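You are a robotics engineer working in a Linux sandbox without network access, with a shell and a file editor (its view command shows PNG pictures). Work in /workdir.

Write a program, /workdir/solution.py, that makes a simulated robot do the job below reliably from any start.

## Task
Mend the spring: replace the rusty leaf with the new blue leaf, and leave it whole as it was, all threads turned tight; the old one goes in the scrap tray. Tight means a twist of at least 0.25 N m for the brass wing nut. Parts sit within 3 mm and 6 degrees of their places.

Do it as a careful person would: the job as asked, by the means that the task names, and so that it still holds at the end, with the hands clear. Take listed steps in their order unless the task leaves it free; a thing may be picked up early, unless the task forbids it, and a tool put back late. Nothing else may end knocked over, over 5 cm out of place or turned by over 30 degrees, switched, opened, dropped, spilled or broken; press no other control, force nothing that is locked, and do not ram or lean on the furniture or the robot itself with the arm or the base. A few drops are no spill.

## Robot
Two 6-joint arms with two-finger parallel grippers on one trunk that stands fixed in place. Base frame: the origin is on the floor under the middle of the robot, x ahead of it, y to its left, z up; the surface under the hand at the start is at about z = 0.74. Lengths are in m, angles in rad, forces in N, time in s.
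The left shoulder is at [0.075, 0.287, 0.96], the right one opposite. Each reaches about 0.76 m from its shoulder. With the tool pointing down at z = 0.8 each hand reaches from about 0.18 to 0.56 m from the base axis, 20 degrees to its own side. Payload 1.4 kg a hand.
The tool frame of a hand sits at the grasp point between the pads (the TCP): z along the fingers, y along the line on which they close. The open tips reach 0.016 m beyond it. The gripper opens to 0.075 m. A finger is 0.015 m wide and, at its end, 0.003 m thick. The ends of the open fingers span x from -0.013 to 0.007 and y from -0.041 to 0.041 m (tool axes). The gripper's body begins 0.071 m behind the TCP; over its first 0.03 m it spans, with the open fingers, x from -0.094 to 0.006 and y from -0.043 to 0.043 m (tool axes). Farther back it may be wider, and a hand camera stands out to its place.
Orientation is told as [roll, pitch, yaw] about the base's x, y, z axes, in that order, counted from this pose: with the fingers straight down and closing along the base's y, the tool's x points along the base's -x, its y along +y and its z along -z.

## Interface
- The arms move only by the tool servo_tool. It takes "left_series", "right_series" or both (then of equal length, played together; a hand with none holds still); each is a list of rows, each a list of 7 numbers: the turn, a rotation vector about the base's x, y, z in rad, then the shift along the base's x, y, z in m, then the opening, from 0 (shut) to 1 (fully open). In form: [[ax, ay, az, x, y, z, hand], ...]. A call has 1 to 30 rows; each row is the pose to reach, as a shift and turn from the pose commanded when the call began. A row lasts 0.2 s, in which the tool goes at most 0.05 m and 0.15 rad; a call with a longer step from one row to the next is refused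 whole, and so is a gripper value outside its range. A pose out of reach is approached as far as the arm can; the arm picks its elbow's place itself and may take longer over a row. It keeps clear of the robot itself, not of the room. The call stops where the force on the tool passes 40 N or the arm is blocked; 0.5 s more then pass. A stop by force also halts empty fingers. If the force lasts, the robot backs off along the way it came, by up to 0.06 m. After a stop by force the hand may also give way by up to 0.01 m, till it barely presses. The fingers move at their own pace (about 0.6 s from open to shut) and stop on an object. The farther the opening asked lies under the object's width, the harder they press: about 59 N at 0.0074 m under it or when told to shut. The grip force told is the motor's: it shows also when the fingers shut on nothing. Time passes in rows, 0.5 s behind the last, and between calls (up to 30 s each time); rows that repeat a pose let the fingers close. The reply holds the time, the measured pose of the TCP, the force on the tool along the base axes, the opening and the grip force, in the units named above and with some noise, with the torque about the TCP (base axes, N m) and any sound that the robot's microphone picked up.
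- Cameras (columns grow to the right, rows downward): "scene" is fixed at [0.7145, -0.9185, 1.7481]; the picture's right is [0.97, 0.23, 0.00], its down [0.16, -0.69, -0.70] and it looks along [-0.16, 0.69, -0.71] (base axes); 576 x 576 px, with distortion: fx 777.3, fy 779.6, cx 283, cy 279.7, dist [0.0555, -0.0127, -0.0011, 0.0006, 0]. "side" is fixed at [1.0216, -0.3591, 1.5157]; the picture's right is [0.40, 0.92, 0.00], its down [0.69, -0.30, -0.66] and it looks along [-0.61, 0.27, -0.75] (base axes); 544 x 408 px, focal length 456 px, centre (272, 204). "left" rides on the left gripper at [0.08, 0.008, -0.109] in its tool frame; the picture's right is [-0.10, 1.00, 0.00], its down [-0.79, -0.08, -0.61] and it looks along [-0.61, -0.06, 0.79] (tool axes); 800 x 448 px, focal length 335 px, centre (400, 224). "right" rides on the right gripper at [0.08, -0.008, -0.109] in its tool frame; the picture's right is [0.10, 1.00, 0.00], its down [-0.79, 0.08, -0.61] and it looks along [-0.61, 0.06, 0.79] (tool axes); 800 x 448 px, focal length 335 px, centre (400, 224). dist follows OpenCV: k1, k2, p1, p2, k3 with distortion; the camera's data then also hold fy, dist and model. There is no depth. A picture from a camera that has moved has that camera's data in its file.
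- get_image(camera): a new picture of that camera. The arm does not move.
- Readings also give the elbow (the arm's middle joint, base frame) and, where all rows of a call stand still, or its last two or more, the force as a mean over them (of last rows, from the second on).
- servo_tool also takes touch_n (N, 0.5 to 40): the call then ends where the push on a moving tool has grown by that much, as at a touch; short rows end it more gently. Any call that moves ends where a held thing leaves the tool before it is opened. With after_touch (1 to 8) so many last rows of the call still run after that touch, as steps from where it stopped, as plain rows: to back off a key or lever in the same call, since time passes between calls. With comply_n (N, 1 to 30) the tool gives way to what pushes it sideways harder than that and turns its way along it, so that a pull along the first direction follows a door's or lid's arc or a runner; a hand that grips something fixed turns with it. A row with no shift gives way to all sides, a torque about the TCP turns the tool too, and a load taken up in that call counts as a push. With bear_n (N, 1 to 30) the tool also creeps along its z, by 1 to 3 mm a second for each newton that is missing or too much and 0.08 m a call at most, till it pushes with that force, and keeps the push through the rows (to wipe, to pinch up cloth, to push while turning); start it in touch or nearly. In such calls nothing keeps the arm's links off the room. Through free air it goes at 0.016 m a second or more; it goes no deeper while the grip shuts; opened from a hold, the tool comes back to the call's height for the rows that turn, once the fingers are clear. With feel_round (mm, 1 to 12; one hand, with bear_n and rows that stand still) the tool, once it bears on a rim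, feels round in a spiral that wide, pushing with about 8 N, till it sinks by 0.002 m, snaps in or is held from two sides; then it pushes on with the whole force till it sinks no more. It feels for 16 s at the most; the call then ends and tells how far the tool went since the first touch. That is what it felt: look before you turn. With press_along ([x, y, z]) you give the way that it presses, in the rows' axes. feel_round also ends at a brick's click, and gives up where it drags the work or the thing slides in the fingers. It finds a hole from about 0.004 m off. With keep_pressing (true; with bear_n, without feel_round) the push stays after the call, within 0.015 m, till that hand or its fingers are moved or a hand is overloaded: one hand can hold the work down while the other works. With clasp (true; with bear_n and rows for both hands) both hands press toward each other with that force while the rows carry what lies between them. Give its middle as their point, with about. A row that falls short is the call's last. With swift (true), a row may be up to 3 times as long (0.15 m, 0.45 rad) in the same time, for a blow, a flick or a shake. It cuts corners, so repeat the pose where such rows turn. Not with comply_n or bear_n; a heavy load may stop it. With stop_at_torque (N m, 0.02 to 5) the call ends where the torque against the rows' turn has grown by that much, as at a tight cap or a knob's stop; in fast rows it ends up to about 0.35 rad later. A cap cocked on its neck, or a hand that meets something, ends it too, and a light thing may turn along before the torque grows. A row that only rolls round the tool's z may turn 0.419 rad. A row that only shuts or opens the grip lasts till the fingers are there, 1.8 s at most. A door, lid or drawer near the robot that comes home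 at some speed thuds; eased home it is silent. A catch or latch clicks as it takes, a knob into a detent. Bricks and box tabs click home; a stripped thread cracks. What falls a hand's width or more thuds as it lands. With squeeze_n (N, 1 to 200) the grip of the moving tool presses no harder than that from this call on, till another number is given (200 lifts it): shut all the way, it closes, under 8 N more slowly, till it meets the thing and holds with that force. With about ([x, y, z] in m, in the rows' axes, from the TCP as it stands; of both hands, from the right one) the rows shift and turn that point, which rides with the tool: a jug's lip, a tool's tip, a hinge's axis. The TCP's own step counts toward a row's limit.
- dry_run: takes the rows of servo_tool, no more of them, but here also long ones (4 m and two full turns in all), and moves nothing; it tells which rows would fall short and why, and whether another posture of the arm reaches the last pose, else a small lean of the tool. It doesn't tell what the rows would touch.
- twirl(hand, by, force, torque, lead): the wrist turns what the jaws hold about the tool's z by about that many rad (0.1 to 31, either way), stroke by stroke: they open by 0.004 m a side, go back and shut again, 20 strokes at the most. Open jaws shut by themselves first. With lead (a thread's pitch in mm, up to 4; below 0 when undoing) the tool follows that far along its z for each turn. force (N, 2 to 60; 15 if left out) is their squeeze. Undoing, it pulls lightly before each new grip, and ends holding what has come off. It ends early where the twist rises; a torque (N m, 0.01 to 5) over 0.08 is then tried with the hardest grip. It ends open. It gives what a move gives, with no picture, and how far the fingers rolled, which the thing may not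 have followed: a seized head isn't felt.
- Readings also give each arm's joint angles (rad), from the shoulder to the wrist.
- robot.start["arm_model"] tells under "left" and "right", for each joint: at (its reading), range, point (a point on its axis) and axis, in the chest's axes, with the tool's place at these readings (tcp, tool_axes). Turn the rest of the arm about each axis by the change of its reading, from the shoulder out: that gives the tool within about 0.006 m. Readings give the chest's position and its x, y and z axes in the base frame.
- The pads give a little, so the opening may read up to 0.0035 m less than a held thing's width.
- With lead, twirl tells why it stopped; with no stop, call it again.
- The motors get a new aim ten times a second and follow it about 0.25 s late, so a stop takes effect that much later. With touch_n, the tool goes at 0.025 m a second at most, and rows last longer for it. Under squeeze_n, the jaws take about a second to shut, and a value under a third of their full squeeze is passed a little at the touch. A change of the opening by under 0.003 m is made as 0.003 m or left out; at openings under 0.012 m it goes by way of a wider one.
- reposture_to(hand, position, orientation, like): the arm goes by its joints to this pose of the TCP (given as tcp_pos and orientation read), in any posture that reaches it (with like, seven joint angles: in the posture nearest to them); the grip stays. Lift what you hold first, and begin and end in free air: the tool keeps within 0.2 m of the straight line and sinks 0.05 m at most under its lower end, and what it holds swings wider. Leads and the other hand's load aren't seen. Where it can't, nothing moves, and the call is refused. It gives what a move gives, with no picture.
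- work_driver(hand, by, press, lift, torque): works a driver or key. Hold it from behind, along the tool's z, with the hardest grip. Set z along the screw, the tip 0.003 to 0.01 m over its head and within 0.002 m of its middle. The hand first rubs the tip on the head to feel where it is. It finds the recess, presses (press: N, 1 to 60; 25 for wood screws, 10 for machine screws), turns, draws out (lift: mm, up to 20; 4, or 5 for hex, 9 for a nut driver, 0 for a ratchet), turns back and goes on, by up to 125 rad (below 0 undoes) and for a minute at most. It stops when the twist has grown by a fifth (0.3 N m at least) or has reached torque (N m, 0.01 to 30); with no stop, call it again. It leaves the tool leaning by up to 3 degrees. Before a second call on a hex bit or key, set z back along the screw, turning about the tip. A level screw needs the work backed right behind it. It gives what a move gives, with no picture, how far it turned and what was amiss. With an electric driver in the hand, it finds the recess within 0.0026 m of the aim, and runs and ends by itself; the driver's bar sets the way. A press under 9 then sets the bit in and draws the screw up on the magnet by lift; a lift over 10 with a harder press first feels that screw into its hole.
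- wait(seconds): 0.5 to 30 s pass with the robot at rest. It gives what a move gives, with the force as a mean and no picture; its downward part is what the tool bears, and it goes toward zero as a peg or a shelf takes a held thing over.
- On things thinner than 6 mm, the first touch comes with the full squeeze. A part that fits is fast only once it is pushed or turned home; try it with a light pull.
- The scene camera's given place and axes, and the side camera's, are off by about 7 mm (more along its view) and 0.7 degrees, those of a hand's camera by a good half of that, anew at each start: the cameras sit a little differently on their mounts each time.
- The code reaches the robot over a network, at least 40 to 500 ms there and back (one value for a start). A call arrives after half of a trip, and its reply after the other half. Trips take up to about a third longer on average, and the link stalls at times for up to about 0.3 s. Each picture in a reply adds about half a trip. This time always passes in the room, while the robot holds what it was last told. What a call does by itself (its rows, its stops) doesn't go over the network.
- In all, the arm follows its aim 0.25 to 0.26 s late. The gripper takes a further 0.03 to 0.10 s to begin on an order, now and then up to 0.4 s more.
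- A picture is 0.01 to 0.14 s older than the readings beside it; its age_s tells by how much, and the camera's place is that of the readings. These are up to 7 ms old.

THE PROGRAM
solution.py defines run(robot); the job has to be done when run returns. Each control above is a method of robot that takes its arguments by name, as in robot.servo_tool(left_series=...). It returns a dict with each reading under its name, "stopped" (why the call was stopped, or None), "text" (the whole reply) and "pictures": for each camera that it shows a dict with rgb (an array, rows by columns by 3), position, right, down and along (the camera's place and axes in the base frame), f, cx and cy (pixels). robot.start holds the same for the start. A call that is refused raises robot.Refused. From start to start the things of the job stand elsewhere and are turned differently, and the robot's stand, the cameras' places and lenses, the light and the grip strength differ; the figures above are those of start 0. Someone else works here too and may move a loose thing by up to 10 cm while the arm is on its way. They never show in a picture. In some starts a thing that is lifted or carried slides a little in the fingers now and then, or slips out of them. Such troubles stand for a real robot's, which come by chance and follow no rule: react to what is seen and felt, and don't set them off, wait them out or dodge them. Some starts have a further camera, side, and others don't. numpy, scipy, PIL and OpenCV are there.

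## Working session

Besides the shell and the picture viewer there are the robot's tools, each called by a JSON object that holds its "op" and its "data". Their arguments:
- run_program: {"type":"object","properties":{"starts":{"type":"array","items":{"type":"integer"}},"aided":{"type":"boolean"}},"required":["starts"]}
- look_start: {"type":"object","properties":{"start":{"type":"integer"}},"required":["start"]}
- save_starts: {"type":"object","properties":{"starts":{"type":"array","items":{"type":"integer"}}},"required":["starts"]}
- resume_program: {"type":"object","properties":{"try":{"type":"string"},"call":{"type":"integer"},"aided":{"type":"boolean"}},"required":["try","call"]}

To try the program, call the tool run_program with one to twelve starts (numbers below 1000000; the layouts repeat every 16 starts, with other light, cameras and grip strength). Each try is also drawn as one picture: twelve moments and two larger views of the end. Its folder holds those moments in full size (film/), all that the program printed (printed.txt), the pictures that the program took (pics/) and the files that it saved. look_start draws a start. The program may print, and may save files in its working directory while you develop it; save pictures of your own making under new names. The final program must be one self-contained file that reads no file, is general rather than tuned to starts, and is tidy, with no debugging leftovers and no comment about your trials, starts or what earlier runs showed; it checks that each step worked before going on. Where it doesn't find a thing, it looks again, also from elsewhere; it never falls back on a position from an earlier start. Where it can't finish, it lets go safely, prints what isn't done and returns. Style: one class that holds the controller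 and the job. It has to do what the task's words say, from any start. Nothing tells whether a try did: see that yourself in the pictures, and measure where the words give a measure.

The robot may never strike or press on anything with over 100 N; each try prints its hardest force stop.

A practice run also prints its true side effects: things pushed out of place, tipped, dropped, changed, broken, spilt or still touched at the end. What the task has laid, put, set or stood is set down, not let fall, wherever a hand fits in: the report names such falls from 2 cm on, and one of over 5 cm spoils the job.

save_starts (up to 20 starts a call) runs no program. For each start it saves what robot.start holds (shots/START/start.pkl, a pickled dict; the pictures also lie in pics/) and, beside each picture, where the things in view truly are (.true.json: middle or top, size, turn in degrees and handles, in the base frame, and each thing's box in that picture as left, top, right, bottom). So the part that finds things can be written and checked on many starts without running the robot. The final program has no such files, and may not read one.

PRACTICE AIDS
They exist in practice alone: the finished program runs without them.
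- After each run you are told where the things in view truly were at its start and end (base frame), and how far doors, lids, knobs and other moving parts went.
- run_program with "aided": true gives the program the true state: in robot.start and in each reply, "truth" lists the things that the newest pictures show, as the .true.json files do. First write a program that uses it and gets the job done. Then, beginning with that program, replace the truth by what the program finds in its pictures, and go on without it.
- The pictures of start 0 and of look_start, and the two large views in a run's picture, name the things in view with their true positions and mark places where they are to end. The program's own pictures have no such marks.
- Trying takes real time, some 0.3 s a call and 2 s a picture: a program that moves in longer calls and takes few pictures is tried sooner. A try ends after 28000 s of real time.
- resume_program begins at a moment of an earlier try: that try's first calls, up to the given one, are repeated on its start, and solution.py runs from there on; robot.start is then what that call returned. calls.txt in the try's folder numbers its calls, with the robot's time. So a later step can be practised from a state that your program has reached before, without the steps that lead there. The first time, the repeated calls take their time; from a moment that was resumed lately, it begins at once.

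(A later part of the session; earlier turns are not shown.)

```bash
cd /workdir; sed -n 330,646p src/d_ctl.py
```

```text
        if view.sure:
            correction = anchor @ inv(nudge(np.eye(4), result.step)) @ inv(anchor)
            view.pose = correction @ view.pose
            if camera in HANDS:
                trust = min(len(result.points) / 600, 1) ** 2
                self.learn(node, correction @ pivot, inv(trust * result.information + inv(covariance)))
                view.pose = self.tool(camera) @ arm.mount
        if camera in HANDS and self.sightings:
            shown = np.float32(~cover(view, self.bodies(view).values()))
            self.votes += [plan_view(view, image, (0, 0), AXES[0][-1], CELL, 0).T
                           for image in (shown * view.maps[WOOD], shown)]
        return view

    def measure(self, view, name, covariance, least=0.45):
        """Refine the pose of a part from a picture. Gives how well it matches, or zero if it doesn't show there."""
        bodies, part = self.bodies(view), self.parts[name]
        result = fit(view, bodies, [name], bodies[name][1], covariance)
        if result.agreement < least or result.score < 0.65:
            return 0.0
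        part.pose = part.pose @ nudge(np.eye(4), result.step)
        return result.agreement * result.score

    def measure_lying(self, view, name, reach):
        """Measure a part that lies within about this reach of its pose: flat, or else propped up on something."""
        part = self.parts[name]
        floor = TRAY_FLOOR if self.in_tray(name) else part.floor
        given, flat = part.pose, level(*part.pose[:2, 3], floor, heading(part.pose))[0] @ part.rest
        best = (0.0, flat)
        for pose, height, tilt, worth in ((flat, 0.3, 0.2, 1), (flat, 3, 1.5, 0.87), (given, 7, 8, 0.75), (None, 3, 8, 0.75)):
            if best[0] < 0.58:
                part.pose = part.pose if pose is None else pose
                covariance = spread((reach / 2, reach / 2, height), (tilt, tilt, 2 + reach / 4))
                match = self.measure(view, name, turned_spread(covariance, part.rest), 0.45 / worth)
                best = max(best, (worth * match, part.pose), key=lambda each: each[0])
        match, part.pose = best
        if self.daring:
            # Where its true tilt has led nowhere, the part is handled as if it lay flat.
            part.pose[:3, :3] = (turn("z", heading(part.pose)) @ part.rest)[:3, :3]
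        return match

    def measure_fitted(self, view, name):
        part = self.parts[name]
        part.pose = nudge(part.home, np.clip(gap(part.home, part.pose), *part.freedom))
        return any(self.measure(view, name, covariance) for covariance in part.play)

    def in_tray(self, name):
        part, tray = self.parts[name], self.parts["tray"]
        if part is tray or part.pose is None or tray.pose is None:
            return False
        return (np.abs(carry(inv(tray.pose) @ part.pose, part.shape.corners)[:, :2]) < (156, 51)).all()

    def measure_held(self, hand):
        """Look how the held part sits between the fingers, where it may have slid or tipped."""
        arm, view = self.arms[hand], self.look(hand)
        part = self.parts[arm.held]
        # A picture tells little about distance, so the part is taken to slide across the line of sight.
        for covariance in (spread((2, 0.7, 0.4), (1, 2, 1)), spread((7, 0.7, 2), (1.5, 12, 2))):
            part.pose = arm.grasped
            if self.measure(view, arm.held, turned_spread(covariance, turn("y", 36) @ arm.grasped)):
                if not near(part.pose, arm.grasped, 3, 4):
                    arm.grasped = part.pose
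                return view
        raise RuntimeError(f"the {arm.held} is not where it was in the hand")

    def find_loose(self, views, name, middle, radius, floor=0.0):
        """Search round the middle for a part, on the table or on the spring's top. Tells whether it was found."""
        part, card = self.parts[name], np.float32(ndimage.binary_erosion(self.card(), iterations=4, border_value=1))

        def barred(x, y):
            return np.abs(y) > LEAF_HALF_WIDTH + 5 if floor else pick(card, (np.dstack([y, x]) - AXES[0][0]) / CELL)

        def locate(view, lie, middle, radius):
            vars(part).update(lie, pose=None, floor=floor)
            others, body = self.bodies(view), (part.shape, shift(z=floor) @ part.rest)
            covers = [others.pop(each) for each in ("gripper", "trunk") if each in others]
            return spot(view, {name: body}, middle, radius, covers, others.values(), barred)

        before = dict(vars(part))
        found = [(*locate(view, part.lies[0], middle, radius), view) for view in views]
        for place, score, view in sorted(found, key=lambda each: -each[1]):
            matches = [(0.0, before)]
            for lie in part.lies if score > 0.25 else ():
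                part.pose = locate(view, lie, place[:2, 3], 25)[0] @ lie["rest"]
                matches.append((self.measure_lying(view, name, 24 if name == "tray" else 12), dict(vars(part))))
            match, state = max(matches, key=lambda each: each[0])
            vars(part).update(state)
            if match:
                return True
        return False

    def upright(self, name):
        return self.parts[name].rest[2, 2] > 0.9

    def survey_views(self):
        """Pictures of the whole table: from above the spring, to either side, and then from all cameras."""
        self.park("right")
        views = []
        for pose in (grip((-70, -20, 210), heading(self.base), 10),
                     self.robot_frame() @ grip((290, 270, 990), -75, -15),
                     self.robot_frame() @ grip((270, 380, 990), 100, -15)):
            self.travel("left", pose)
            views.append(self.look("left"))
        self.park("left")
        return views + [self.look(camera) for camera in self.robot.start["pictures"]]

    def take_post(self, tools, costs):
        """Bring a hand to the one of these poses that costs least to look from. Tells which hand, if any."""
        field = overhead(self.obstacles())
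        costs = costs + np.array([self.effort(field, hand, tools, 60) + self.arms[hand].parked for hand in HANDS])
        which, best = np.unravel_index(costs.argmin(), costs.shape)
        if np.isinf(costs.min()):
            return None
        self.park(HANDS[1 - which])
        self.arms[HANDS[which]].opening = 60.0
        self.travel(HANDS[which], tools[best])
        return HANDS[which]

    def overlook(self, x, y, bearing):
        """Pictures of a place on the table from above, if possible facing the bearing."""
        yaws, leans = np.array(list(product(range(0, 360, 15), (-10, 0, 15, 30, 45)))).T
        tools = np.array([grip((x, y, 0), yaw, lean) @ shift(z=-190) for yaw, lean in zip(yaws, leans)])
        hand = self.take_post(tools, np.abs(leans) / 15 - 2 * np.cos(np.radians(yaws - bearing)))
        return [self.look(hand)] if hand else []

    def forget(self, name):
        part = self.parts[name]
        if part.pose is not None:
            vars(part).update(part.lies[0], last_seen=part.pose, pose=None, fitted=False)

    def find_on_spring(self, view, name):
        """Look whether a part sits in its place or lies loose on top of the spring."""
        part, leaves = self.parts[name], [each for key, each in self.parts.items() if "leaf" in key and each.fitted]
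        part.pose = part.last_seen
        part.fitted = self.measure_fitted(view, name)
        if not part.fitted:
            part.pose = None
        top = max([76.0, *(leaf.home[2, 3] for leaf in leaves)])
        return part.fitted or self.find_loose([view], name, (0, 0), 130, top)

    def find(self, name):
        """Make sure that the place of a part is known: look where it was last, and then all over the table."""
        part = self.parts[name]
        searches = [*(partial(self.overlook, *part.last_seen[:2, 3], bearing) for bearing in (90, 210, 330)),
                    self.survey_views, *(partial(self.overlook, x, y, -y) for y in (-90, 90) for x in (-330, -110, 110, 330))]
        while part.pose is None:
            require(searches, f"the {name} is nowhere to be seen")
            views = searches.pop(0)()
            if views and (part.home is None or not self.find_on_spring(views[0], name)):
                self.find_loose(views, name, (0, -50), 430)

    # ------------------------------------------------------------ planning

    def table(self):
        """For each cell of the plan, whether it is known to be table top: bare, or under a known thing."""
        wood, shown = (ndimage.uniform_filter(votes, 3) for votes in self.votes)
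        top = (wood > 0.45 * shown) & (shown > 0.2)
        for name, part in self.parts.items():
            if part.pose is not None and all(arm.held != name for arm in self.arms.values()):
                cells = (carry(part.pose, part.shape.corners)[:, 1::-1] - AXES[0][0]) / CELL
                hull = cv2.convexHull(cells.round().astype(np.int32))
                top |= ndimage.binary_dilation(cv2.fillConvexPoly(np.zeros(top.shape), hull, 1), iterations=3)
        regions = ndimage.label(ndimage.binary_opening(ndimage.binary_closing(top, iterations=2), iterations=3))[0]
        return ndimage.binary_fill_holes(regions == regions[len(regions) // 2, len(regions) // 2])

    def card(self):
        """The cells behind the spring where no table top shows: there the instruction card stands, leaning back."""
        return ~self.table() & (AXES[1] >= 48)

    def obstacles(self, without=None, spots=False):
        """The field of distances to all but one part, and if asked to the spots kept for the others."""
        field = np.full([len(axis) for axis in AXES], AMPLE, np.float32)
        card = self.card()
        card = (ndimage.distance_transform_edt(~card) - ndimage.distance_transform_edt(card)) * CELL
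        for k in np.flatnonzero(AXES[2] < 280):
            back = int(0.45 * k)
            field[:, back:, k] = np.minimum(card[:, :card.shape[1] - back], AMPLE)
        stamp(field, TRUNK, self.robot_frame())
        for name, part in self.parts.items():
            for pose in (part.pose, part.spot if spots else None):
                if pose is not None and name != without:
                    stamp(field, part.shape, pose)
        return field

    def effort(self, field, hand, tools, opening, way_out=None):
        """What each tool pose costs in strain and crowding, coming from above; infinite where it can't be had."""
        arm, robot, points = self.arms[hand], inv(self.robot_frame()), hand_points(hand, opening)
        ends = [tools] if way_out is None else [tools, way_out @ tools]
        cost = np.max([strain(arm, robot @ shift(z=35) @ tools, 1.0),
                       *(strain(arm, robot @ end, self.daring) for end in ends)], 0)
        body = points[points[:, 2] < -60]
        able = np.isfinite(cost)
        cost[able] += np.where((tools[able, 2, :3] @ body.T).min(1) + tools[able, 2, 3] > 6, 0, np.inf)
        for end in ends:
            able = np.isfinite(cost)
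            cost[able] += crowding(clearance(field, end[able], points), 2 - 2 * self.daring, 16) / len(ends)
        return cost

    def ways(self, name, few, many, grips=None):
        """For each hand and grip: the effort of carrying the part between the best of few poses and each of many."""
        part, field = self.parts[name], overhead(self.obstacles(name))

        def effort(hand, pinched, poses):
            on_spring = poses[:, 2, 3].min() > 60
            cost = np.full(len(poses), np.inf if on_spring and hand not in part.fitters else 0.0)
            if not on_spring:
                cost += crowding(clearance(field, shift(z=10) @ poses, part.shape.points), 5, 10)
            able = np.isfinite(cost)
            cost[able] = self.effort(field, hand, poses[able] @ pinched, part.opening,
                                     part.way_out if on_spring else None)
            return cost

        for hand, (cost, pinched) in grips or [(hand, each) for hand in HANDS for each in part.grips]:
            cost += 0 if grips else effort(hand, pinched, few).min()
            if np.isfinite(cost) and len(many):
                yield hand, pinched, cost + effort(hand, pinched, many)

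    def onward(self, name, poses, goals):
        """The least effort of carrying the part from each of the poses to one of the goals."""
        return np.min([np.full(len(poses), np.inf), *(costs for _, _, costs in self.ways(name, goals, poses))], 0)

    def choose(self, name, goals, costs=0.0, start=None):
        """The hand, the grip and the goal for carrying the part with the least effort, if it can be done."""
        grips = [(hand, (0.0, inv(self.parts[name].pose))) for hand, arm in self.arms.items() if arm.held == name]
        start = self.place_of(name) if start is None else start
        plans = [((costs + efforts).min(), hand, pinched, goals[(costs + efforts).argmin()])
                 for hand, pinched, efforts in self.ways(name, start[None], goals, grips)]
        cost, *plan = min(plans, key=lambda each: each[0], default=(np.inf,))
        return plan if np.isfinite(cost) else None

    def resting(self, name, poses):
        """What it costs to leave the part at each pose, so near the table's edge."""
        margins = np.float32(ndimage.distance_transform_edt(self.table()) * CELL)[..., None]
        return crowding(clearance(margins, poses, self.parts[name].shape.corners), 5, 20)

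    def clear_spots(self, name, rest):
        """A sample of the places where there is room for the part to rest so, and their costs."""
        part = self.parts[name]
        x, y, yaw = np.meshgrid(np.arange(-420, 421, 14), np.arange(-252, 253, 12), np.arange(0, 360, 15))
        spots = level(x, y, 0, yaw) @ rest
        costs = norm(spots[:, :2, 3] - self.place_of(name)[:2, 3], axis=1) / 120 + self.resting(name, spots)
        spots, costs = spots[np.isfinite(costs)], costs[np.isfinite(costs)]
        costs += crowding(clearance(overhead(self.obstacles(name, True)), spots, part.shape.points), 12, AMPLE)
        spots, costs = spots[np.isfinite(costs)], costs[np.isfinite(costs)]
        few = np.random.default_rng(0).permutation(len(spots))[:3000]
        return spots[few], costs[few]

    def free_spots(self, name):
        """Places on the table to lay the part, and their costs: those from which it gets on easily cost less."""
        spots, costs = self.clear_spots(name, self.parts[name].rest)
        return spots, costs + np.minimum(self.onward(name, spots, self.destinations(name)), 100)

    def destinations(self, name):
        """The poses at which a part may end; a nut that has tipped over first has to get back on its foot."""
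        part = self.parts[name]
        if name == "nut" and not self.upright(name):
            spots, costs = self.clear_spots(name, tipped_nut(NUT_RIGHTS_ITSELF))
            return spots[costs < costs.min() + 3]
        if name == "rusty leaf":
            x, y, yaw = np.meshgrid((-14, 0, 14), (-10, 0, 10), (-4, 0, 4, 176, 180, 184))
            return self.parts["tray"].pose @ level(x, y, TRAY_FLOOR, yaw) @ part.rest
        if name == "nut":
            return level(0, 0, BOLT_TOP, self.strokes.high + np.array([0, 180]))
        return part.home @ level(0, 0, 0, (0, 180) if "leaf" in name else 0)

    def plan_strokes(self):
        """Choose the hand, its lean and the half turn over which it works the nut."""
        nut, field, yaws, plans = self.parts["nut"], overhead(self.obstacles("nut")), np.arange(-270, 271, 5), []
        for hand in HANDS:
            for lean in (10, 15, 20, 25):
                costs = self.effort(field, hand, level(0, 0, 92, yaws) @ pinch(NUT_HUB, 0, lean), nut.opening)
                worst = ndimage.maximum_filter1d(costs, 37, mode="constant", cval=np.inf)
                plans.append((worst.min() + abs(lean - 15) / 10, hand, lean, yaws[worst.argmin()]))
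        cost, hand, lean, middle = min(plans)
        require(np.isfinite(cost), "there is no room to turn the nut")
        self.strokes = SimpleNamespace(hand=hand, grip=pinch(NUT_HUB, 0, lean), low=middle - 90, high=middle + 90)
        nut.fitters, nut.lies[0]["grips"][:] = [hand], [(0.0, pinch(NUT_HUB, yaw, lean)) for yaw in (0, 180)]

    def drag_grips(self, name, field):
        """Cost, hand and grip for each way to pinch a lying part; the hand tilts away from what stands close by."""
        part, tilts = self.parts[name], np.array([0, -5, 5, -9, 9, -13, 13])
        opening = part.width + DRAG_PLAY
        heights = np.maximum(3 + 3.5 * self.daring, opening / 2 * np.abs(np.sin(np.radians(tilts))))
        for hand, (point, yaw), lean in product(HANDS, part.handles, (-15, 0, 15, 30, 40)):
            grips = inv(part.rest) @ [pinch((*point, height), yaw, lean, tilt) for tilt, height in zip(tilts, heights)]
            costs = self.effort(field, hand, part.pose @ grips, opening) + np.abs(tilts) / 3
            if np.isfinite(costs.min()):
                yield costs.min() + abs(lean) / 30 + norm(point) / 50, hand, grips[costs.argmin()]

    def plan_drag(self, name):
        """The hand, the grip and the way for sliding a part toward where it can be picked up."""
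        part, field = self.parts[name], self.obstacles(name)
        x, y, yaw = np.meshgrid(*[np.arange(-200, 201, 10)] * 2, np.arange(-90, 91, 5), indexing="ij")
        poses = level(x + part.pose[0, 3], y + part.pose[1, 3], 0, yaw + heading(part.pose)) @ part.rest
        start = len(poses) // 2
        # The part rides over the base plate, so only what stands higher than that is in its way.
        room = clearance(field[..., 3:9].min(2, keepdims=True), poses, part.shape.points)
        steps = 0.5 + crowding(room, min(2, room[start] - 1), 14)
        table_edge = AXES[1][self.table().any(0).argmax()] + 5
        steps[(poses[:, 1, :3] @ part.shape.corners.T).min(1) + poses[:, 1, 3] < table_edge] = np.inf
        field, ends = overhead(field), np.full(len(poses), np.inf)
        some = np.flatnonzero(np.isfinite(steps) & ((x % 20 == 0) & (y % 20 == 0) & (yaw % 10 == 0)).ravel())
        ends[some] = crowding(clearance(field, poses[some], part.shape.points), 12, AMPLE)
        ends[some] += self.resting(name, poses[some])
        some = np.flatnonzero(np.isfinite(ends))
        ends[some] += self.onward(name, poses[some], self.destinations(name))
        to_go = np.minimum(ends, flood(ends.reshape(x.shape), steps.reshape(x.shape)).ravel() + 10)
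        plans = []
        for cost, hand, pinched in sorted(self.drag_grips(name, field), key=lambda each: each[0])[:16]:
            costs = np.where(np.isfinite(to_go), steps, np.inf)
            tools = shift(z=DRAG_LIFT) @ poses[np.isfinite(costs)] @ pinched
            costs[np.isfinite(costs)] += self.effort(field, hand, tools, part.width + DRAG_PLAY)
            sums = flood(np.where((x == 0) & (y == 0) & (yaw == 0), 0, np.inf), 0.15 * costs.reshape(x.shape))
            totals = cost / 3 + sums.ravel() + to_go
            if totals.min() < totals[start]:
                way = trace_back(sums, np.unravel_index(totals.argmin(), x.shape))
                plans.append((totals.min(), hand, pinched, poses[np.ravel_multi_index(way.T, x.shape)]))
        return min(plans, key=lambda plan: plan[0], default=[None])[1:]
```

```bash
cd /workdir; cat src/a_geo.py
```

```text
"""Mend a leaf spring: swap its rusty leaf for the blue one.

Lengths are in millimetres. Poses are 4 x 4 matrices in the frame of the spring's stand: x runs
along the spring, y from the pins' heads to their tips, z up from the table. The hand cameras
measure where the hands truly are by fitting a model of the spring to their pictures.
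"""
from functools import partial, reduce
from itertools import product
from types import SimpleNamespace

import cv2
import numpy as np
from numpy.linalg import inv, norm
from scipy import ndimage
from scipy.spatial.transform import Rotation

HANDS = ("left", "right")
TABLE_HEIGHT = 740.0
FULL_OPENING = 75.0

# Materials, with the mean and spread of their colours (see material_maps). PLAIN is anything but wood.
WOOD, GREEN, DARK, STEEL, RED, BRASS, RUST, BLUE, PLAIN, FINGER = range(10)
COLOURS = np.array([
    [(0.00, 0.01, -0.06), (0.035, 0.05, 0.22)],
    [(-0.22, 0.09, -0.72), (0.06, 0.05, 0.29)],
    [(-0.02, 0.19, -0.86), (0.045, 0.045, 0.28)],
    [(-0.12, 0.25, -0.20), (0.06, 0.06, 0.33)],
    [(0.87, 0.12, -0.67), (0.17, 0.09, 0.39)],
    [(0.19, -0.65, -0.85), (0.09, 0.22, 0.50)],
    [(0.37, -0.18, -0.58), (0.07, 0.07, 0.26)],
    [(-0.38, 0.62, -0.47), (0.09, 0.09, 0.28)]], np.float32)

CLIP_X = 108.0
BOLT_TOP = 106.0
LEAF_THICKNESS = 8.0
LEAF_HALF_WIDTH = 17.3
PIN_HOLE_Z = 84.5
PIN_MOUTH_Y = -91.0
PIN_HOME_Y = -41.2
TRAY_FLOOR = 4.0
NUT_HUB = (0.0, 0.0, 4.0)
NUT_PITCH = 1.5
NUT_TIGHT = 0.6
NUT_RIGHTS_ITSELF = 36.0
DRAG_LIFT = 7.0
DRAG_PLAY = 10.0
AIMS = np.array([(0, 0), (0, 0), (0, 0), (1, 0), (-1, 0), (0, 1), (0, -1), (0, 0)]) * 1.3
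DOWN, INWARD = np.array([(0, 0, -1.0), (0, 1.0, 0)])


# ---------------------------------------------------------------- poses

def frame(rotation=np.eye(3), position=(0, 0, 0)):
    pose = np.eye(4)
    pose[:3, :3], pose[:3, 3] = rotation, position
    return pose


def rotation(vector):
    return cv2.Rodrigues(np.array(vector, float))[0]


def rotation_vector(matrix):
    return Rotation.from_matrix(matrix).as_rotvec()


def shift(x=0.0, y=0.0, z=0.0):
    return frame(position=(x, y, z))


def turn(axis, degrees):
    return frame(rotation(np.eye(3)["xyz".index(axis)] * np.radians(degrees)))


def carry(pose, points):
    return points @ pose[:3, :3].T + pose[:3, 3]


def nudge(pose, step):
    """The pose shifted by step[:3] and turned about its own origin by step[3:]."""
    return frame(rotation(step[3:]) @ pose[:3, :3], pose[:3, 3] + step[:3])


def gap(start, goal):
    """The step that nudges start into goal."""
    return np.r_[goal[:3, 3] - start[:3, 3], rotation_vector(goal[:3, :3] @ start[:3, :3].T)]


def near(pose, other, millimetres, degrees):
    step = gap(pose, other)
    return norm(step[:3]) < millimetres and norm(step[3:]) < np.radians(degrees)


def heading(pose):
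    return np.degrees(np.arctan2(pose[1, 0], pose[0, 0]))


def level(x, y, z, yaw):
    """Level poses, one for each element of the arguments."""
    x, y, z, yaw = (np.ravel(each) for each in np.broadcast_arrays(x, y, z, np.radians(yaw)))
    poses = np.tile(np.eye(4), (len(x), 1, 1))
    poses[:, :3, :3], poses[:, :3, 3] = Rotation.from_rotvec(np.outer(yaw, (0, 0, 1))).as_matrix(), np.c_[x, y, z]
    return poses


def spread(millimetres, degrees):
    """Covariance of a step, from the standard deviations of its shift and its turn."""
    return np.diag(np.r_[np.ones(3) * millimetres, np.ones(3) * np.radians(degrees)] ** 2)


def grip(position, yaw, lean):
    """A tool pose. At yaw 0 the jaws close along y and a lean points the fingers toward +x."""
    return shift(*position) @ turn("z", yaw) @ turn("y", 180 - lean)


def turned_spread(covariance, pose):
    """The covariance of a step, told in the axes of this pose."""
    axes = np.kron(np.eye(2), pose[:3, :3])
    return axes.T @ covariance @ axes


def pinch(point, yaw, lean, tilt=0.0):
    """The grip that has the lowest corner of the fingertips level with the point, and their middle over it."""
    tips = grip((0, 0, 4.1 * abs(np.sin(np.radians(lean)))), 0, lean) @ shift(-2.4, 0, -15.6)
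    return shift(*point) @ turn("z", yaw) @ turn("x", tilt) @ tips


# ---------------------------------------------------------------- shapes

def prism(polygon, low, high, axis=2):
    return np.array([np.insert(np.array(polygon, float), axis, end, 1) for end in (low, high)])


def box(x0, x1, y0, y1, z0, z1):
    return prism([(x0, y0), (x1, y0), (x1, y1), (x0, y1)], z0, z1)


def rod(radius, low, high, axis=2, sides=12):
    angles = (np.arange(sides) + 0.5) * 2 * np.pi / sides
    return prism(radius * np.c_[np.cos(angles), np.sin(angles)], low, high, axis)


def solid(pieces):
    """Corners, face planes and edges of a body made of convex (material, two rings) pieces."""
    corners, normals, offsets, materials, first, edges = [], [], [], [], [], []
    for material, rings in pieces:
        count, corner, face = rings.shape[1], len(corners), len(normals)
        middle = rings.mean((0, 1))
        sides = [rings[[0, 0, 1, 1], [i, (i + 1) % count, (i + 1) % count, i]] for i in range(count)]
        for polygon in [*rings, *sides]:
            spokes = polygon - polygon.mean(0)
            normal = np.cross(spokes, np.roll(spokes, -1, 0)).sum(0)
            normal *= np.sign(normal @ (polygon.mean(0) - middle)) / norm(normal)
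            normals.append(normal)
            offsets.append(normal @ polygon.mean(0))
            materials.append(material)
        for i in range(count):
            j = (i + 1) % count
            edges += [(corner + i, corner + j, face, face + 2 + i),
                      (corner + count + i, corner + count + j, face + 1, face + 2 + i),
                      (corner + j, corner + count + j, face + 2 + i, face + 2 + j)]
        first.append(face)
        corners += list(rings.reshape(-1, 3))
    points = [np.linspace(corners[i], corners[j], int(norm(corners[j] - corners[i]) / 12) + 2) for i, j, _, _ in edges]
    return SimpleNamespace(
        hulls=[rings.reshape(-1, 3) for _, rings in pieces], points=np.unique(np.vstack(points).round(), axis=0),
        corners=np.array(corners), normals=np.array(normals), offsets=np.array(offsets),
        materials=np.array(materials), first=np.array(first), edges=np.array(edges),
        piece=np.searchsorted(first, np.arange(len(normals)), "right") - 1)


def leaf_pieces(half_length, material, top=0.0, tip_width=11.1):
    """An arched leaf, with the middle of its upper face at the height top."""
    stations = np.r_[np.linspace(23.5, half_length - 14, int(half_length / 32) + 1), half_length]
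    rings = []
    for x in np.r_[-stations[::-1], stations]:
        width = tip_width if abs(x) == half_length else LEAF_HALF_WIDTH
        run = abs(x) - 23.5
        z = top - run ** 2 / 1070 + 2.65 * (run / 200) ** 3
        rings.append([(x, -width, z), (x, width, z),
                      (x, width, z - LEAF_THICKNESS), (x, -width, z - LEAF_THICKNESS)])
    return [(material, np.array(rings[i:i + 2])) for i in range(len(rings) - 1)]


def leaf_solid(half_length, material):
    """A loose leaf: its flat middle is cut into wedges round the bolt hole."""
    pieces, hole = leaf_pieces(half_length, material), rod(5.7, 0, 1)[0, :, :2]
    rim = np.clip(8 * hole, (-23.5, -LEAF_HALF_WIDTH), (23.5, LEAF_HALF_WIDTH))
    del pieces[len(pieces) // 2]
    return solid(pieces + [(material, prism([hole[i - 1], rim[i - 1], rim[i], hole[i]], -LEAF_THICKNESS, 0))
                           for i in range(len(hole))])


def stand_solid():
    """The base plate with the bolt, the clips and the two leaves that stay on it."""
    pieces = [(GREEN, box(-255, 255, -40, 40, 0, 4)), (GREEN, box(-21.8, 21.8, -14.2, 14.2, 4, 60)),
              (STEEL, rod(4.1, 68, BOLT_TOP))]
    for x in (1, -1):
        pieces.append((STEEL, rod(5.6, -25.9, 25.9, 1) + [222.6 * x, 0, 20.5]))
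        for y in (1, -1):
            flare = [(18.3, 88.8), (21.1, 88.8), (23.6, 97), (20.8, 97)]
            pieces += [(material, rings * [x, y, 1]) for material, rings in (
                (STEEL, rod(6.5, 4, 11.2, sides=6) + [170, 29.2, 0]),
                (GREEN, box(210, 235.2, 20.1, 25.7, 4, 31.5)),
                (STEEL, box(CLIP_X - 11, CLIP_X + 11, 18.3, 21.1, 48.6, 88.8)),
                (STEEL, prism(flare, CLIP_X - 11, CLIP_X + 11, 0)))]
    return solid(pieces + leaf_pieces(224.4, DARK, 68, LEAF_HALF_WIDTH) + leaf_pieces(165, DARK, 76))


def pin_solid():
    """A pin along y, with the outer end of its head at the origin."""
    point = np.array([rod(2.7, 66, 70, 1)[0], rod(1.5, 66, 70, 1)[1]])
    return solid([(RED, box(-6.8, 6.8, 0, 20, -6.8, 6.8)), (STEEL, rod(2.7, 20, 66, 1)), (STEEL, point)])


def nut_solid():
    wing = prism([(11.3, 4.3), (23.9, 9.6), (23.9, 23.5), (21.4, 24.8), (15, 24.8), (8.7, 12.8)], -2.3, 2.3, 1)
    return solid([(BRASS, rod(10.4, 0, 12.4, sides=20)), (BRASS, wing), (BRASS, wing * [-1, 1, 1])])


def tipped_nut(tilt, roll=0.0):
    """The pose in which the nut touches the table when its axis is tilted so far."""
    pose = turn("x", tilt) @ turn("z", roll)
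    return shift(z=-carry(pose, nut_solid().corners)[:, 2].min()) @ pose


def tray_solid():
    walls = [box(152, 155, -50, 50, 0, 25), box(-155, 155, 47, 50, 0, 25)]
    return solid([(STEEL, box(-152, 152, -47, 47, 0, 4))] + [(PLAIN, wall * [k, k, 1]) for wall in walls for k in (1, -1)])


def trunk_solid():
    """The slab that carries the arms, and the arms' feet, in the base frame."""
    return solid([(PLAIN, box(-80, 163, -428, 428, 798, 860))]
                 + [(PLAIN, rod(48, 860, 1000, sides=8) + [60, y, 0]) for y in (300, -300)])


def hand_points(hand, opening):
    """Points on the outside of a whole hand, with its camera and wrist, in the tool frame."""
    finger = np.array([box(-1.7, 6.5, 0, 3.5, 15.6, 0)[0], box(-75, 6.5, 0, 27, -62, 0)[0]]) + [0, opening / 2, 0]
    camera = box(70, 102, -6, 22, -135, -100) * [1, 1 if hand == "left" else -1, 1]
    return solid([(FINGER, rings) for rings in (
        finger, finger * [1, -1, 1], camera, box(0, 70, -5, 5, -128, -118), box(-76, -12, -32, 32, -230, -101),
        box(-94, 6, -43, 43, -101, -70), box(-94, 6, -14, 14, -71, -70))]).points


def gripper_solid(hand, opening):
    """The fingers and their rail in the tool frame."""
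    mirror = 1 if hand == "left" else -1
    levels = (15.6, 2, -6.5, -35, -50.6, -61.7)
    backs = (-1.7, -12.9, -21.5, -46.5, -64.1, -74.9)
    insides = (0, -0.4, 0.2, 1.8, 3.4, 4.2)
    pieces = [box(-80, -1.8, -38.1, 38.1, -100, -70.2),
              (box(-60, 5.2, -35.3, 24.7, -70.1, -63.2) + [0, opening / 2, 0]) * [1, mirror, 1]]
    for side, ridge, bevel, outsides in ((-1, 0.4, 0.5, (3.5, 6.1, 6.7, 18.1, 25, 26.6)),
                                         (1, -0.8, 3.0, (3.2, 5.8, 8.6, 20.4, 26.7, 26.9))):
        rings = [[(6.5, inside, z), (6.5, outside - (0.5 if z > 0 else bevel), z),
                  (6.0 if z > 0 else ridge, outside, z), (back, inside + 0.2, z), (back, inside, z)]
                 for z, back, inside, outside in zip(levels, backs, insides, outsides)]
        rings = (np.array(rings) + [0, opening / 2, 0]) * [1, side * mirror, 1]
        pieces += [rings[i:i + 2] for i in range(len(rings) - 1)]
    return solid([(FINGER, rings) for rings in pieces])
```

```bash
cd /workdir; cat src/b_vis.py
```

```text
# ---------------------------------------------------------------- pictures

def log_colours(rgb):
    """Red and blue against green, and brightness, all as logarithms."""
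    logs = np.log(cv2.GaussianBlur(rgb.astype(np.float32), (0, 0), 0.8) + 8)
    return np.dstack([logs[..., 0] - logs[..., 1], logs[..., 2] - logs[..., 1], logs.mean(2)])


def table_colour(view):
    """The colour that a camera gives to the yellowest bright stuff where the table must be."""
    x, y = np.meshgrid(np.arange(280, 650, 4), np.arange(-300, 300, 4))
    colours = pick(log_colours(view.rgb), project(view, carry(inv(view.told), np.dstack([x, y, 0 * x + TABLE_HEIGHT]))))
    colours = colours[colours[..., 2] >= min(4.5, np.percentile(colours[..., 2], 80))]
    return np.median(colours[colours[:, 1] <= np.percentile(colours[:, 1], 40)], 0)


def material_maps(rgb, wood):
    """For each material, how likely each pixel shows it; colours count from that of the table."""
    colours = log_colours(rgb)
    alike = colours[(np.abs(colours - wood) < (0.07, 0.09, 0.45)).all(2)]
    colours -= np.median(alike, 0) if len(alike) > 5000 else wood
    odds = np.array([(1 + (((colours - mean) / sigma) ** 2).sum(2) / 6) ** -4.5 / sigma.prod()
                     for mean, sigma in COLOURS])
    odds /= odds.sum(0) + 0.5
    return np.vstack([odds, 1 - odds[:1]])


def read_picture(picture, wood=None):
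    """A picture free of distortion, with its lens and the camera's pose in the base frame."""
    rgb, focal = picture["rgb"], np.array([picture["f"], picture.get("fy", picture["f"])])
    centre = np.array([picture["cx"], picture["cy"]]) - 0.5
    if "dist" in picture:
        matrix = np.array([[focal[0], 0, centre[0]], [0, focal[1], centre[1]], [0, 0, 1]])
        rgb = cv2.undistort(np.ascontiguousarray(rgb), matrix, np.array(picture["dist"], float))
    axes = Rotation.from_matrix(np.array([picture[key] for key in ("right", "down", "along")]).T)
    view = SimpleNamespace(rgb=rgb, focal=focal, centre=centre, size=np.array(rgb.shape[1::-1]),
                           shade=np.sqrt(rgb.astype(np.float32) + 4) * 16,
                           told=frame(axes.as_matrix(), np.array(picture["position"]) * 1000))
    view.wood = table_colour(view) if wood is None else wood
    view.maps = material_maps(rgb, view.wood)
    return view


def project(view, points):
    return points[..., :2] / np.maximum(points[..., 2:], 1) * view.focal + view.centre


def rays_through(view, pixels):
    return np.c_[(pixels - view.centre) / view.focal, np.ones(len(pixels))]


def pick(image, pixels, outside=0.0):
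    return cv2.remap(image, pixels.astype(np.float32), None, cv2.INTER_LINEAR, borderValue=outside)


def cast(bodies, rays):
    """What each ray from the camera meets first among the bodies {name: (solid, pose)}."""
    hit = SimpleNamespace(depth=np.full(len(rays), np.inf), body=np.full(len(rays), "", object),
                          material=np.full(len(rays), WOOD), normal=np.zeros((len(rays), 3)))
    for name, (shape, pose) in bodies.items():
        corners = carry(pose, shape.corners)
        flat = corners[:, :2] / np.maximum(corners[:, 2:], 1e-3)
        some = np.flatnonzero(((rays[:, :2] >= flat.min(0)) & (rays[:, :2] <= flat.max(0))).all(1))
        if not len(some):
            continue
        normals = shape.normals @ pose[:3, :3].T
        slopes = (rays[some] @ normals.T).astype(np.float32)
        slopes[np.abs(slopes) < 1e-9] = 1e-9
        depths = (shape.offsets + normals @ pose[:3, 3]).astype(np.float32) / slopes
        entries = np.where(slopes < 0, depths, -1e9)
        enter = np.maximum.reduceat(entries, shape.first, 1)
        leave = np.minimum.reduceat(np.where(slopes > 0, depths, 1e9), shape.first, 1)
        enter = np.where((enter < leave) & (enter > 0), enter, np.inf)
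        closer = enter.min(1) < hit.depth[some]
        some, enter, entries = some[closer], enter[closer], entries[closer]
        face = np.where(shape.piece == enter.argmin(1)[:, None], entries, -2e9).argmax(1)
        hit.depth[some], hit.body[some] = enter.min(1), name
        hit.material[some], hit.normal[some] = shape.materials[face], normals[face]
    return hit


def outline(view, bodies, names, spacing=4.0):
    """Points on the edges of the named bodies that show in the picture, and the way across them."""
    starts, ends = [], []
    for shape, pose in (bodies[name] for name in names):
        front = shape.normals @ inv(pose)[:3, 3] > shape.offsets
        i, j, left, right = shape.edges.T
        sharp = (shape.normals[left] * shape.normals[right]).sum(1) < 0.75
        corners = carry(pose, shape.corners)
        shown = (front[left] != front[right]) | (front[left] & sharp)
        shown &= (corners[i, 2] > 5) & (corners[j, 2] > 5)
        starts.append(corners[i[shown]])
        ends.append(corners[j[shown]])
    starts, ends = np.vstack(starts), np.vstack(ends)
    along = project(view, ends) - project(view, starts)
    counts = np.minimum(np.round(norm(along, axis=1) / spacing), 300).astype(int)
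    edge = np.repeat(np.arange(len(counts)), counts)
    share = (np.arange(len(edge)) - np.repeat(np.cumsum(counts) - counts, counts) + 0.5) / counts[edge]
    points = starts[edge] + (ends - starts)[edge] * share[:, None]
    pixels = project(view, points)
    across = along[edge] @ [[0, 1], [-1, 0]] / norm(along[edge], axis=1)[:, None]
    keep = ((pixels > 5) & (pixels < view.size - 6)).all(1)
    keep[keep] = cast(bodies, rays_through(view, pixels[keep])).depth > points[keep, 2] - 0.7
    points, pixels, across = points[keep], pixels[keep], across[keep]
    a, b, far_a, far_b = (cast(bodies, rays_through(view, pixels + step * across)) for step in (-1.3, 1.3, -3.5, 3.5))
    crease = (a.material != WOOD) & ((a.normal * b.normal).sum(1) < 0.75)
    crease &= (far_a.material == a.material) & (far_b.material == a.material)
    keep = np.where(a.material == b.material, crease, True)
    if "gripper" in names:
        keep &= a.material != b.material
    else:
        keep &= ~np.any([(side.material == FINGER) & (side.depth < points[:, 2] + 3) for side in (far_a, far_b)], 0)
    across[b.depth < a.depth] *= -1
    return points[keep], across[keep]


def find_edges(view, pixels, across, reach):
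    """How far across each point the picture's nearest clear edge lies, and how strong it is."""
    steps = np.arange(-reach - 1, reach + 1.01, 0.5)
    line = pixels[:, None] + steps[:, None] * across[:, None]
    along = (across @ [[0, 1], [-1, 0]])[:, None]
    shades = sum(pick(view.shade, np.clip(line + side * along, 0, view.size - 1)) for side in (-1, 0, 1)) / 3
    slope, steps = norm(shades[:, 4:] - shades[:, :-4], axis=2), steps[2:-2]
    peaks = (slope[:, 1:-1] >= slope[:, :-2]) & (slope[:, 1:-1] > slope[:, 2:])
    merit = peaks * np.sqrt(slope[:, 1:-1]) * np.exp(-0.5 * (steps[1:-1] / (0.7 * reach)) ** 2)
    best, rows = merit.argmax(1) + 1, np.arange(len(pixels))
    before, peak, after = (slope[rows, best + k] for k in (-1, 0, 1))
    offsets = steps[best] + 0.25 * (before - after) / np.minimum(before - 2 * peak + after, -1e-6)
    found = merit.max(1) > 0
    return offsets * found, peak * found


def probes(view, bodies, names):
    """Points beside the named bodies' edges, by (material, whether it should show there)."""
    points, across = outline(view, bodies, names, 3.0)
    pixels = project(view, points)
    own = cast(bodies, rays_through(view, pixels - 1.3 * across)).material
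    rays = rays_through(view, np.vstack([pixels + step * across for step in (-6, -2.5, 2.5, 6)]))
    hit, depth = cast(bodies, rays), np.tile(points[:, 2], 4)
    inside = np.isin(hit.body, names)
    material = np.where(inside, hit.material, np.tile(own, 4))
    usable = (inside | ((hit.depth > depth) & (hit.material != material))) & ~np.isin(material, (WOOD, FINGER))
    points = rays * np.where(inside, hit.depth, depth)[:, None]
    groups = {}
    for key in sorted(set(zip(material[usable], inside[usable]))):
        members = points[usable & (material == key[0]) & (inside == key[1])]
        groups[key] = members[np.linspace(0, len(members) - 1, min(len(members), 50)).astype(int)]
    return groups


def cover(view, bodies):
    """The pixels behind which the bodies lie."""
    mask = np.zeros(view.size[::-1], np.uint8)
    for shape, pose in bodies:
        for corners in shape.hulls:
            corners = carry(pose, corners)
            points = np.linspace(corners[:, None], corners, 2 if corners[:, 2].min() > 20 else 30).reshape(-1, 3)
            if (points[:, 2] > 20).any():
                cv2.fillConvexPoly(mask, cv2.convexHull(project(view, points[points[:, 2] > 20]).astype(np.int32)), 1)
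    return cv2.dilate(mask, np.ones((5, 5))) > 0


def search(view, groups, anchor, covariance, hidden):
    """The step of the anchor frame that best lays the probes on their materials, and their score."""
    random = np.random.default_rng(0)
    local = {key: carry(inv(anchor), points).astype(np.float32) for key, points in groups.items()}
    total = sum(map(len, local.values()))

    def places(steps, points):
        axes = (anchor[:3, :3] @ Rotation.from_rotvec(steps[:, 3:]).as_matrix()).astype(np.float32)
        return project(view, points @ axes.transpose(0, 2, 1) + carry(anchor, steps[:, :3])[:, None].astype(np.float32))

    mean, cloud = np.zeros(6), covariance
    scatter = places(random.multivariate_normal(mean, cloud, 50), np.vstack(list(local.values()))).std(0).mean()
    maps = {material: np.where(hidden, 0.3, view.maps[material]).astype(np.float32) for material, _ in local}
    for blur in (blur for blur in (9, 6, 4, 3, 2, 1.5, 1, 0.7) if blur <= max(1, scatter)):
        steps = random.multivariate_normal(mean, cloud, 3000 if cloud is covariance else 800)
        blurred = {material: cv2.GaussianBlur(image, (0, 0), blur) for material, image in maps.items()}
        scores = 0
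        for (material, inside), points in local.items():
            shown = pick(blurred[material], places(steps, points), 0.3)
            scores = scores + (shown if inside else 1 - shown).sum(1) / total
        best = np.argsort(0.001 * ((steps @ inv(covariance)) * steps).sum(1) - scores)[:40]
        mean, cloud = steps[best[:15]].mean(0), 1.3 * np.cov(steps[best].T) + 1e-4 * covariance
    return mean, scores[best[0]]


def fit(view, bodies, names, anchor, covariance, riders=()):
    """Fit the named bodies to the picture by moving the anchor frame, which the riders follow too.

    All poses are in the camera's frame; the covariance is that of a step in the anchor's own axes.
    """
    result = SimpleNamespace(step=np.zeros(6), score=0.0, agreement=0.0, points=np.zeros((0, 3)))

    def moved():
        motion = anchor @ nudge(np.eye(4), result.step) @ inv(anchor)
        return {name: (shape, motion @ pose if name in (*names, *riders) else pose)
                for name, (shape, pose) in bodies.items()}

    if len(outline(view, bodies, names)[0]) < 15:
        return result
    hidden = cover(view, [bodies[name] for name in bodies if name == "gripper" and name not in names])
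    groups = probes(view, bodies, names)
    for (_, inside), points in groups.items():
        if inside:
            for pixel in project(view, points).astype(int):
                cv2.circle(hidden.view(np.uint8), tuple(map(int, pixel)), 6, 0, -1)
    if groups:
        result.step, result.score = search(view, groups, anchor, covariance, hidden)
    for reach in (4, 3, 2, 2):
        points, across = outline(view, moved(), names, 4.0 if "stand" in names else 2.5)
        if len(points) < 15:
            result.agreement = 0.0
            return result
        offsets, strengths = find_edges(view, project(view, points), across, reach)
        pull = view.focal[0] / points[:, 2:] * np.c_[across, -(across * points[:, :2]).sum(1) / points[:, 2]]
        arms = points - carry(anchor, result.step[:3])
        slopes = np.c_[pull @ anchor[:3, :3], np.cross(arms, pull) @ anchor[:3, :3]]
        misfit = offsets
        for _ in range(4):
            weights = np.clip(strengths / 25, 0, 1) ** 2 / (1 + (misfit / (0.25 * reach)) ** 2)
            weights *= 4 * min(1.0, 100 / max(weights.sum(), 1))
            # Blur moves all edges a little inward or outward, which must not be taken for distance.
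            shares = weights / (weights.sum() + 5)
            centred = slopes - shares @ slopes
            result.information = centred.T @ (slopes * weights[:, None])
            change = np.linalg.solve(result.information + inv(covariance),
                                     centred.T @ (weights * offsets) - inv(covariance) @ result.step)
            misfit = offsets - shares @ offsets - centred @ change
        result.step = gap(np.eye(4), nudge(nudge(np.eye(4), result.step), change))
        result.points = points
        result.agreement = np.mean((np.abs(misfit) < 0.8) & (strengths > 10))
    return result


def plan_view(view, image, middle, half_size, cell, height, outside=0.0):
    """The image as it lies on a level plane, on a square grid of cells round the middle."""
    steps = np.arange(-half_size, half_size + cell / 2, cell)
    x, y = np.meshgrid(middle[0] + steps, middle[1] + steps)
    points = carry(inv(view.pose), np.dstack([x, y, x * 0 + height]))
    steep = view.pose[2, 3] - height > 0.35 * norm(points, axis=2)
    return np.where(steep & (points[..., 2] > 1), pick(image, project(view, points), outside), np.float32(outside))


def spot(view, bodies, middle, radius, covers=(), others=(), barred=lambda x, y: 0):
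    """Where on the table the bodies match the picture best: their level pose and its score.

    Both the covers, which hide the table, and the other bodies, which account for their own colours,
    are given in the camera's frame. barred tells which places don't count.
    """
    hidden = cover(view, covers)
    size = max(norm(carry(pose, shape.corners)[:, :2], axis=1).max() for shape, pose in bodies.values())
    cell = np.clip(size / 40, 1.5, 4.0)
    count, margin = int(size / cell) + 5, int(radius / cell)
    steps = np.arange(-count, count + 1) * cell
    x, y = np.meshgrid(steps, steps)
    above = shift(z=5000) @ turn("x", 180)
    hit = cast({name: (shape, inv(above) @ pose) for name, (shape, pose) in bodies.items()},
               np.c_[x.ravel() / 5000, -y.ravel() / 5000, np.ones(x.size)])
    layers = []
    for material in set(hit.material) - {WOOD, PLAIN}:
        inside = (hit.material == material).reshape(x.shape).astype(np.uint8)
        if inside.sum() * cell ** 2 < 150:
            continue
        ring = cv2.dilate(inside, np.ones((7, 7))) - inside
        explained = cover(view, [(shape, pose) for shape, pose in others if material in shape.materials])
        image = np.where(hidden, 0.1, view.maps[material] * ~explained - 0.4 * view.maps[WOOD]).astype(np.float32)
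        height = 5000 - np.median(hit.depth[hit.material == material])
        layers.append((np.float32(inside / inside.sum() - 0.6 * ring / ring.sum()),
                       plan_view(view, image, middle, (count + margin) * cell, cell, height, 0.1)))
    right, down = np.meshgrid(*[np.arange(-margin, margin + 1) * cell] * 2)
    handicap = 0.05 * np.hypot(right, down) / radius + barred(middle[0] + right, middle[1] + down)
    best = (-np.inf, None)
    for yaw in range(0, 360, 4):
        spin = cv2.getRotationMatrix2D((count, count), -yaw, 1)
        scores = sum(cv2.matchTemplate(plane, cv2.warpAffine(pattern, spin, x.shape), cv2.TM_CCORR)
                     for pattern, plane in layers) / len(layers) - handicap
        row, column = np.unravel_index(scores.argmax(), scores.shape)
        if scores[row, column] > best[0]:
            place = shift(middle[0] + right[row, column], middle[1] + down[row, column])
            best = (scores[row, column], place @ turn("z", yaw))
    return best[1], best[0]
```

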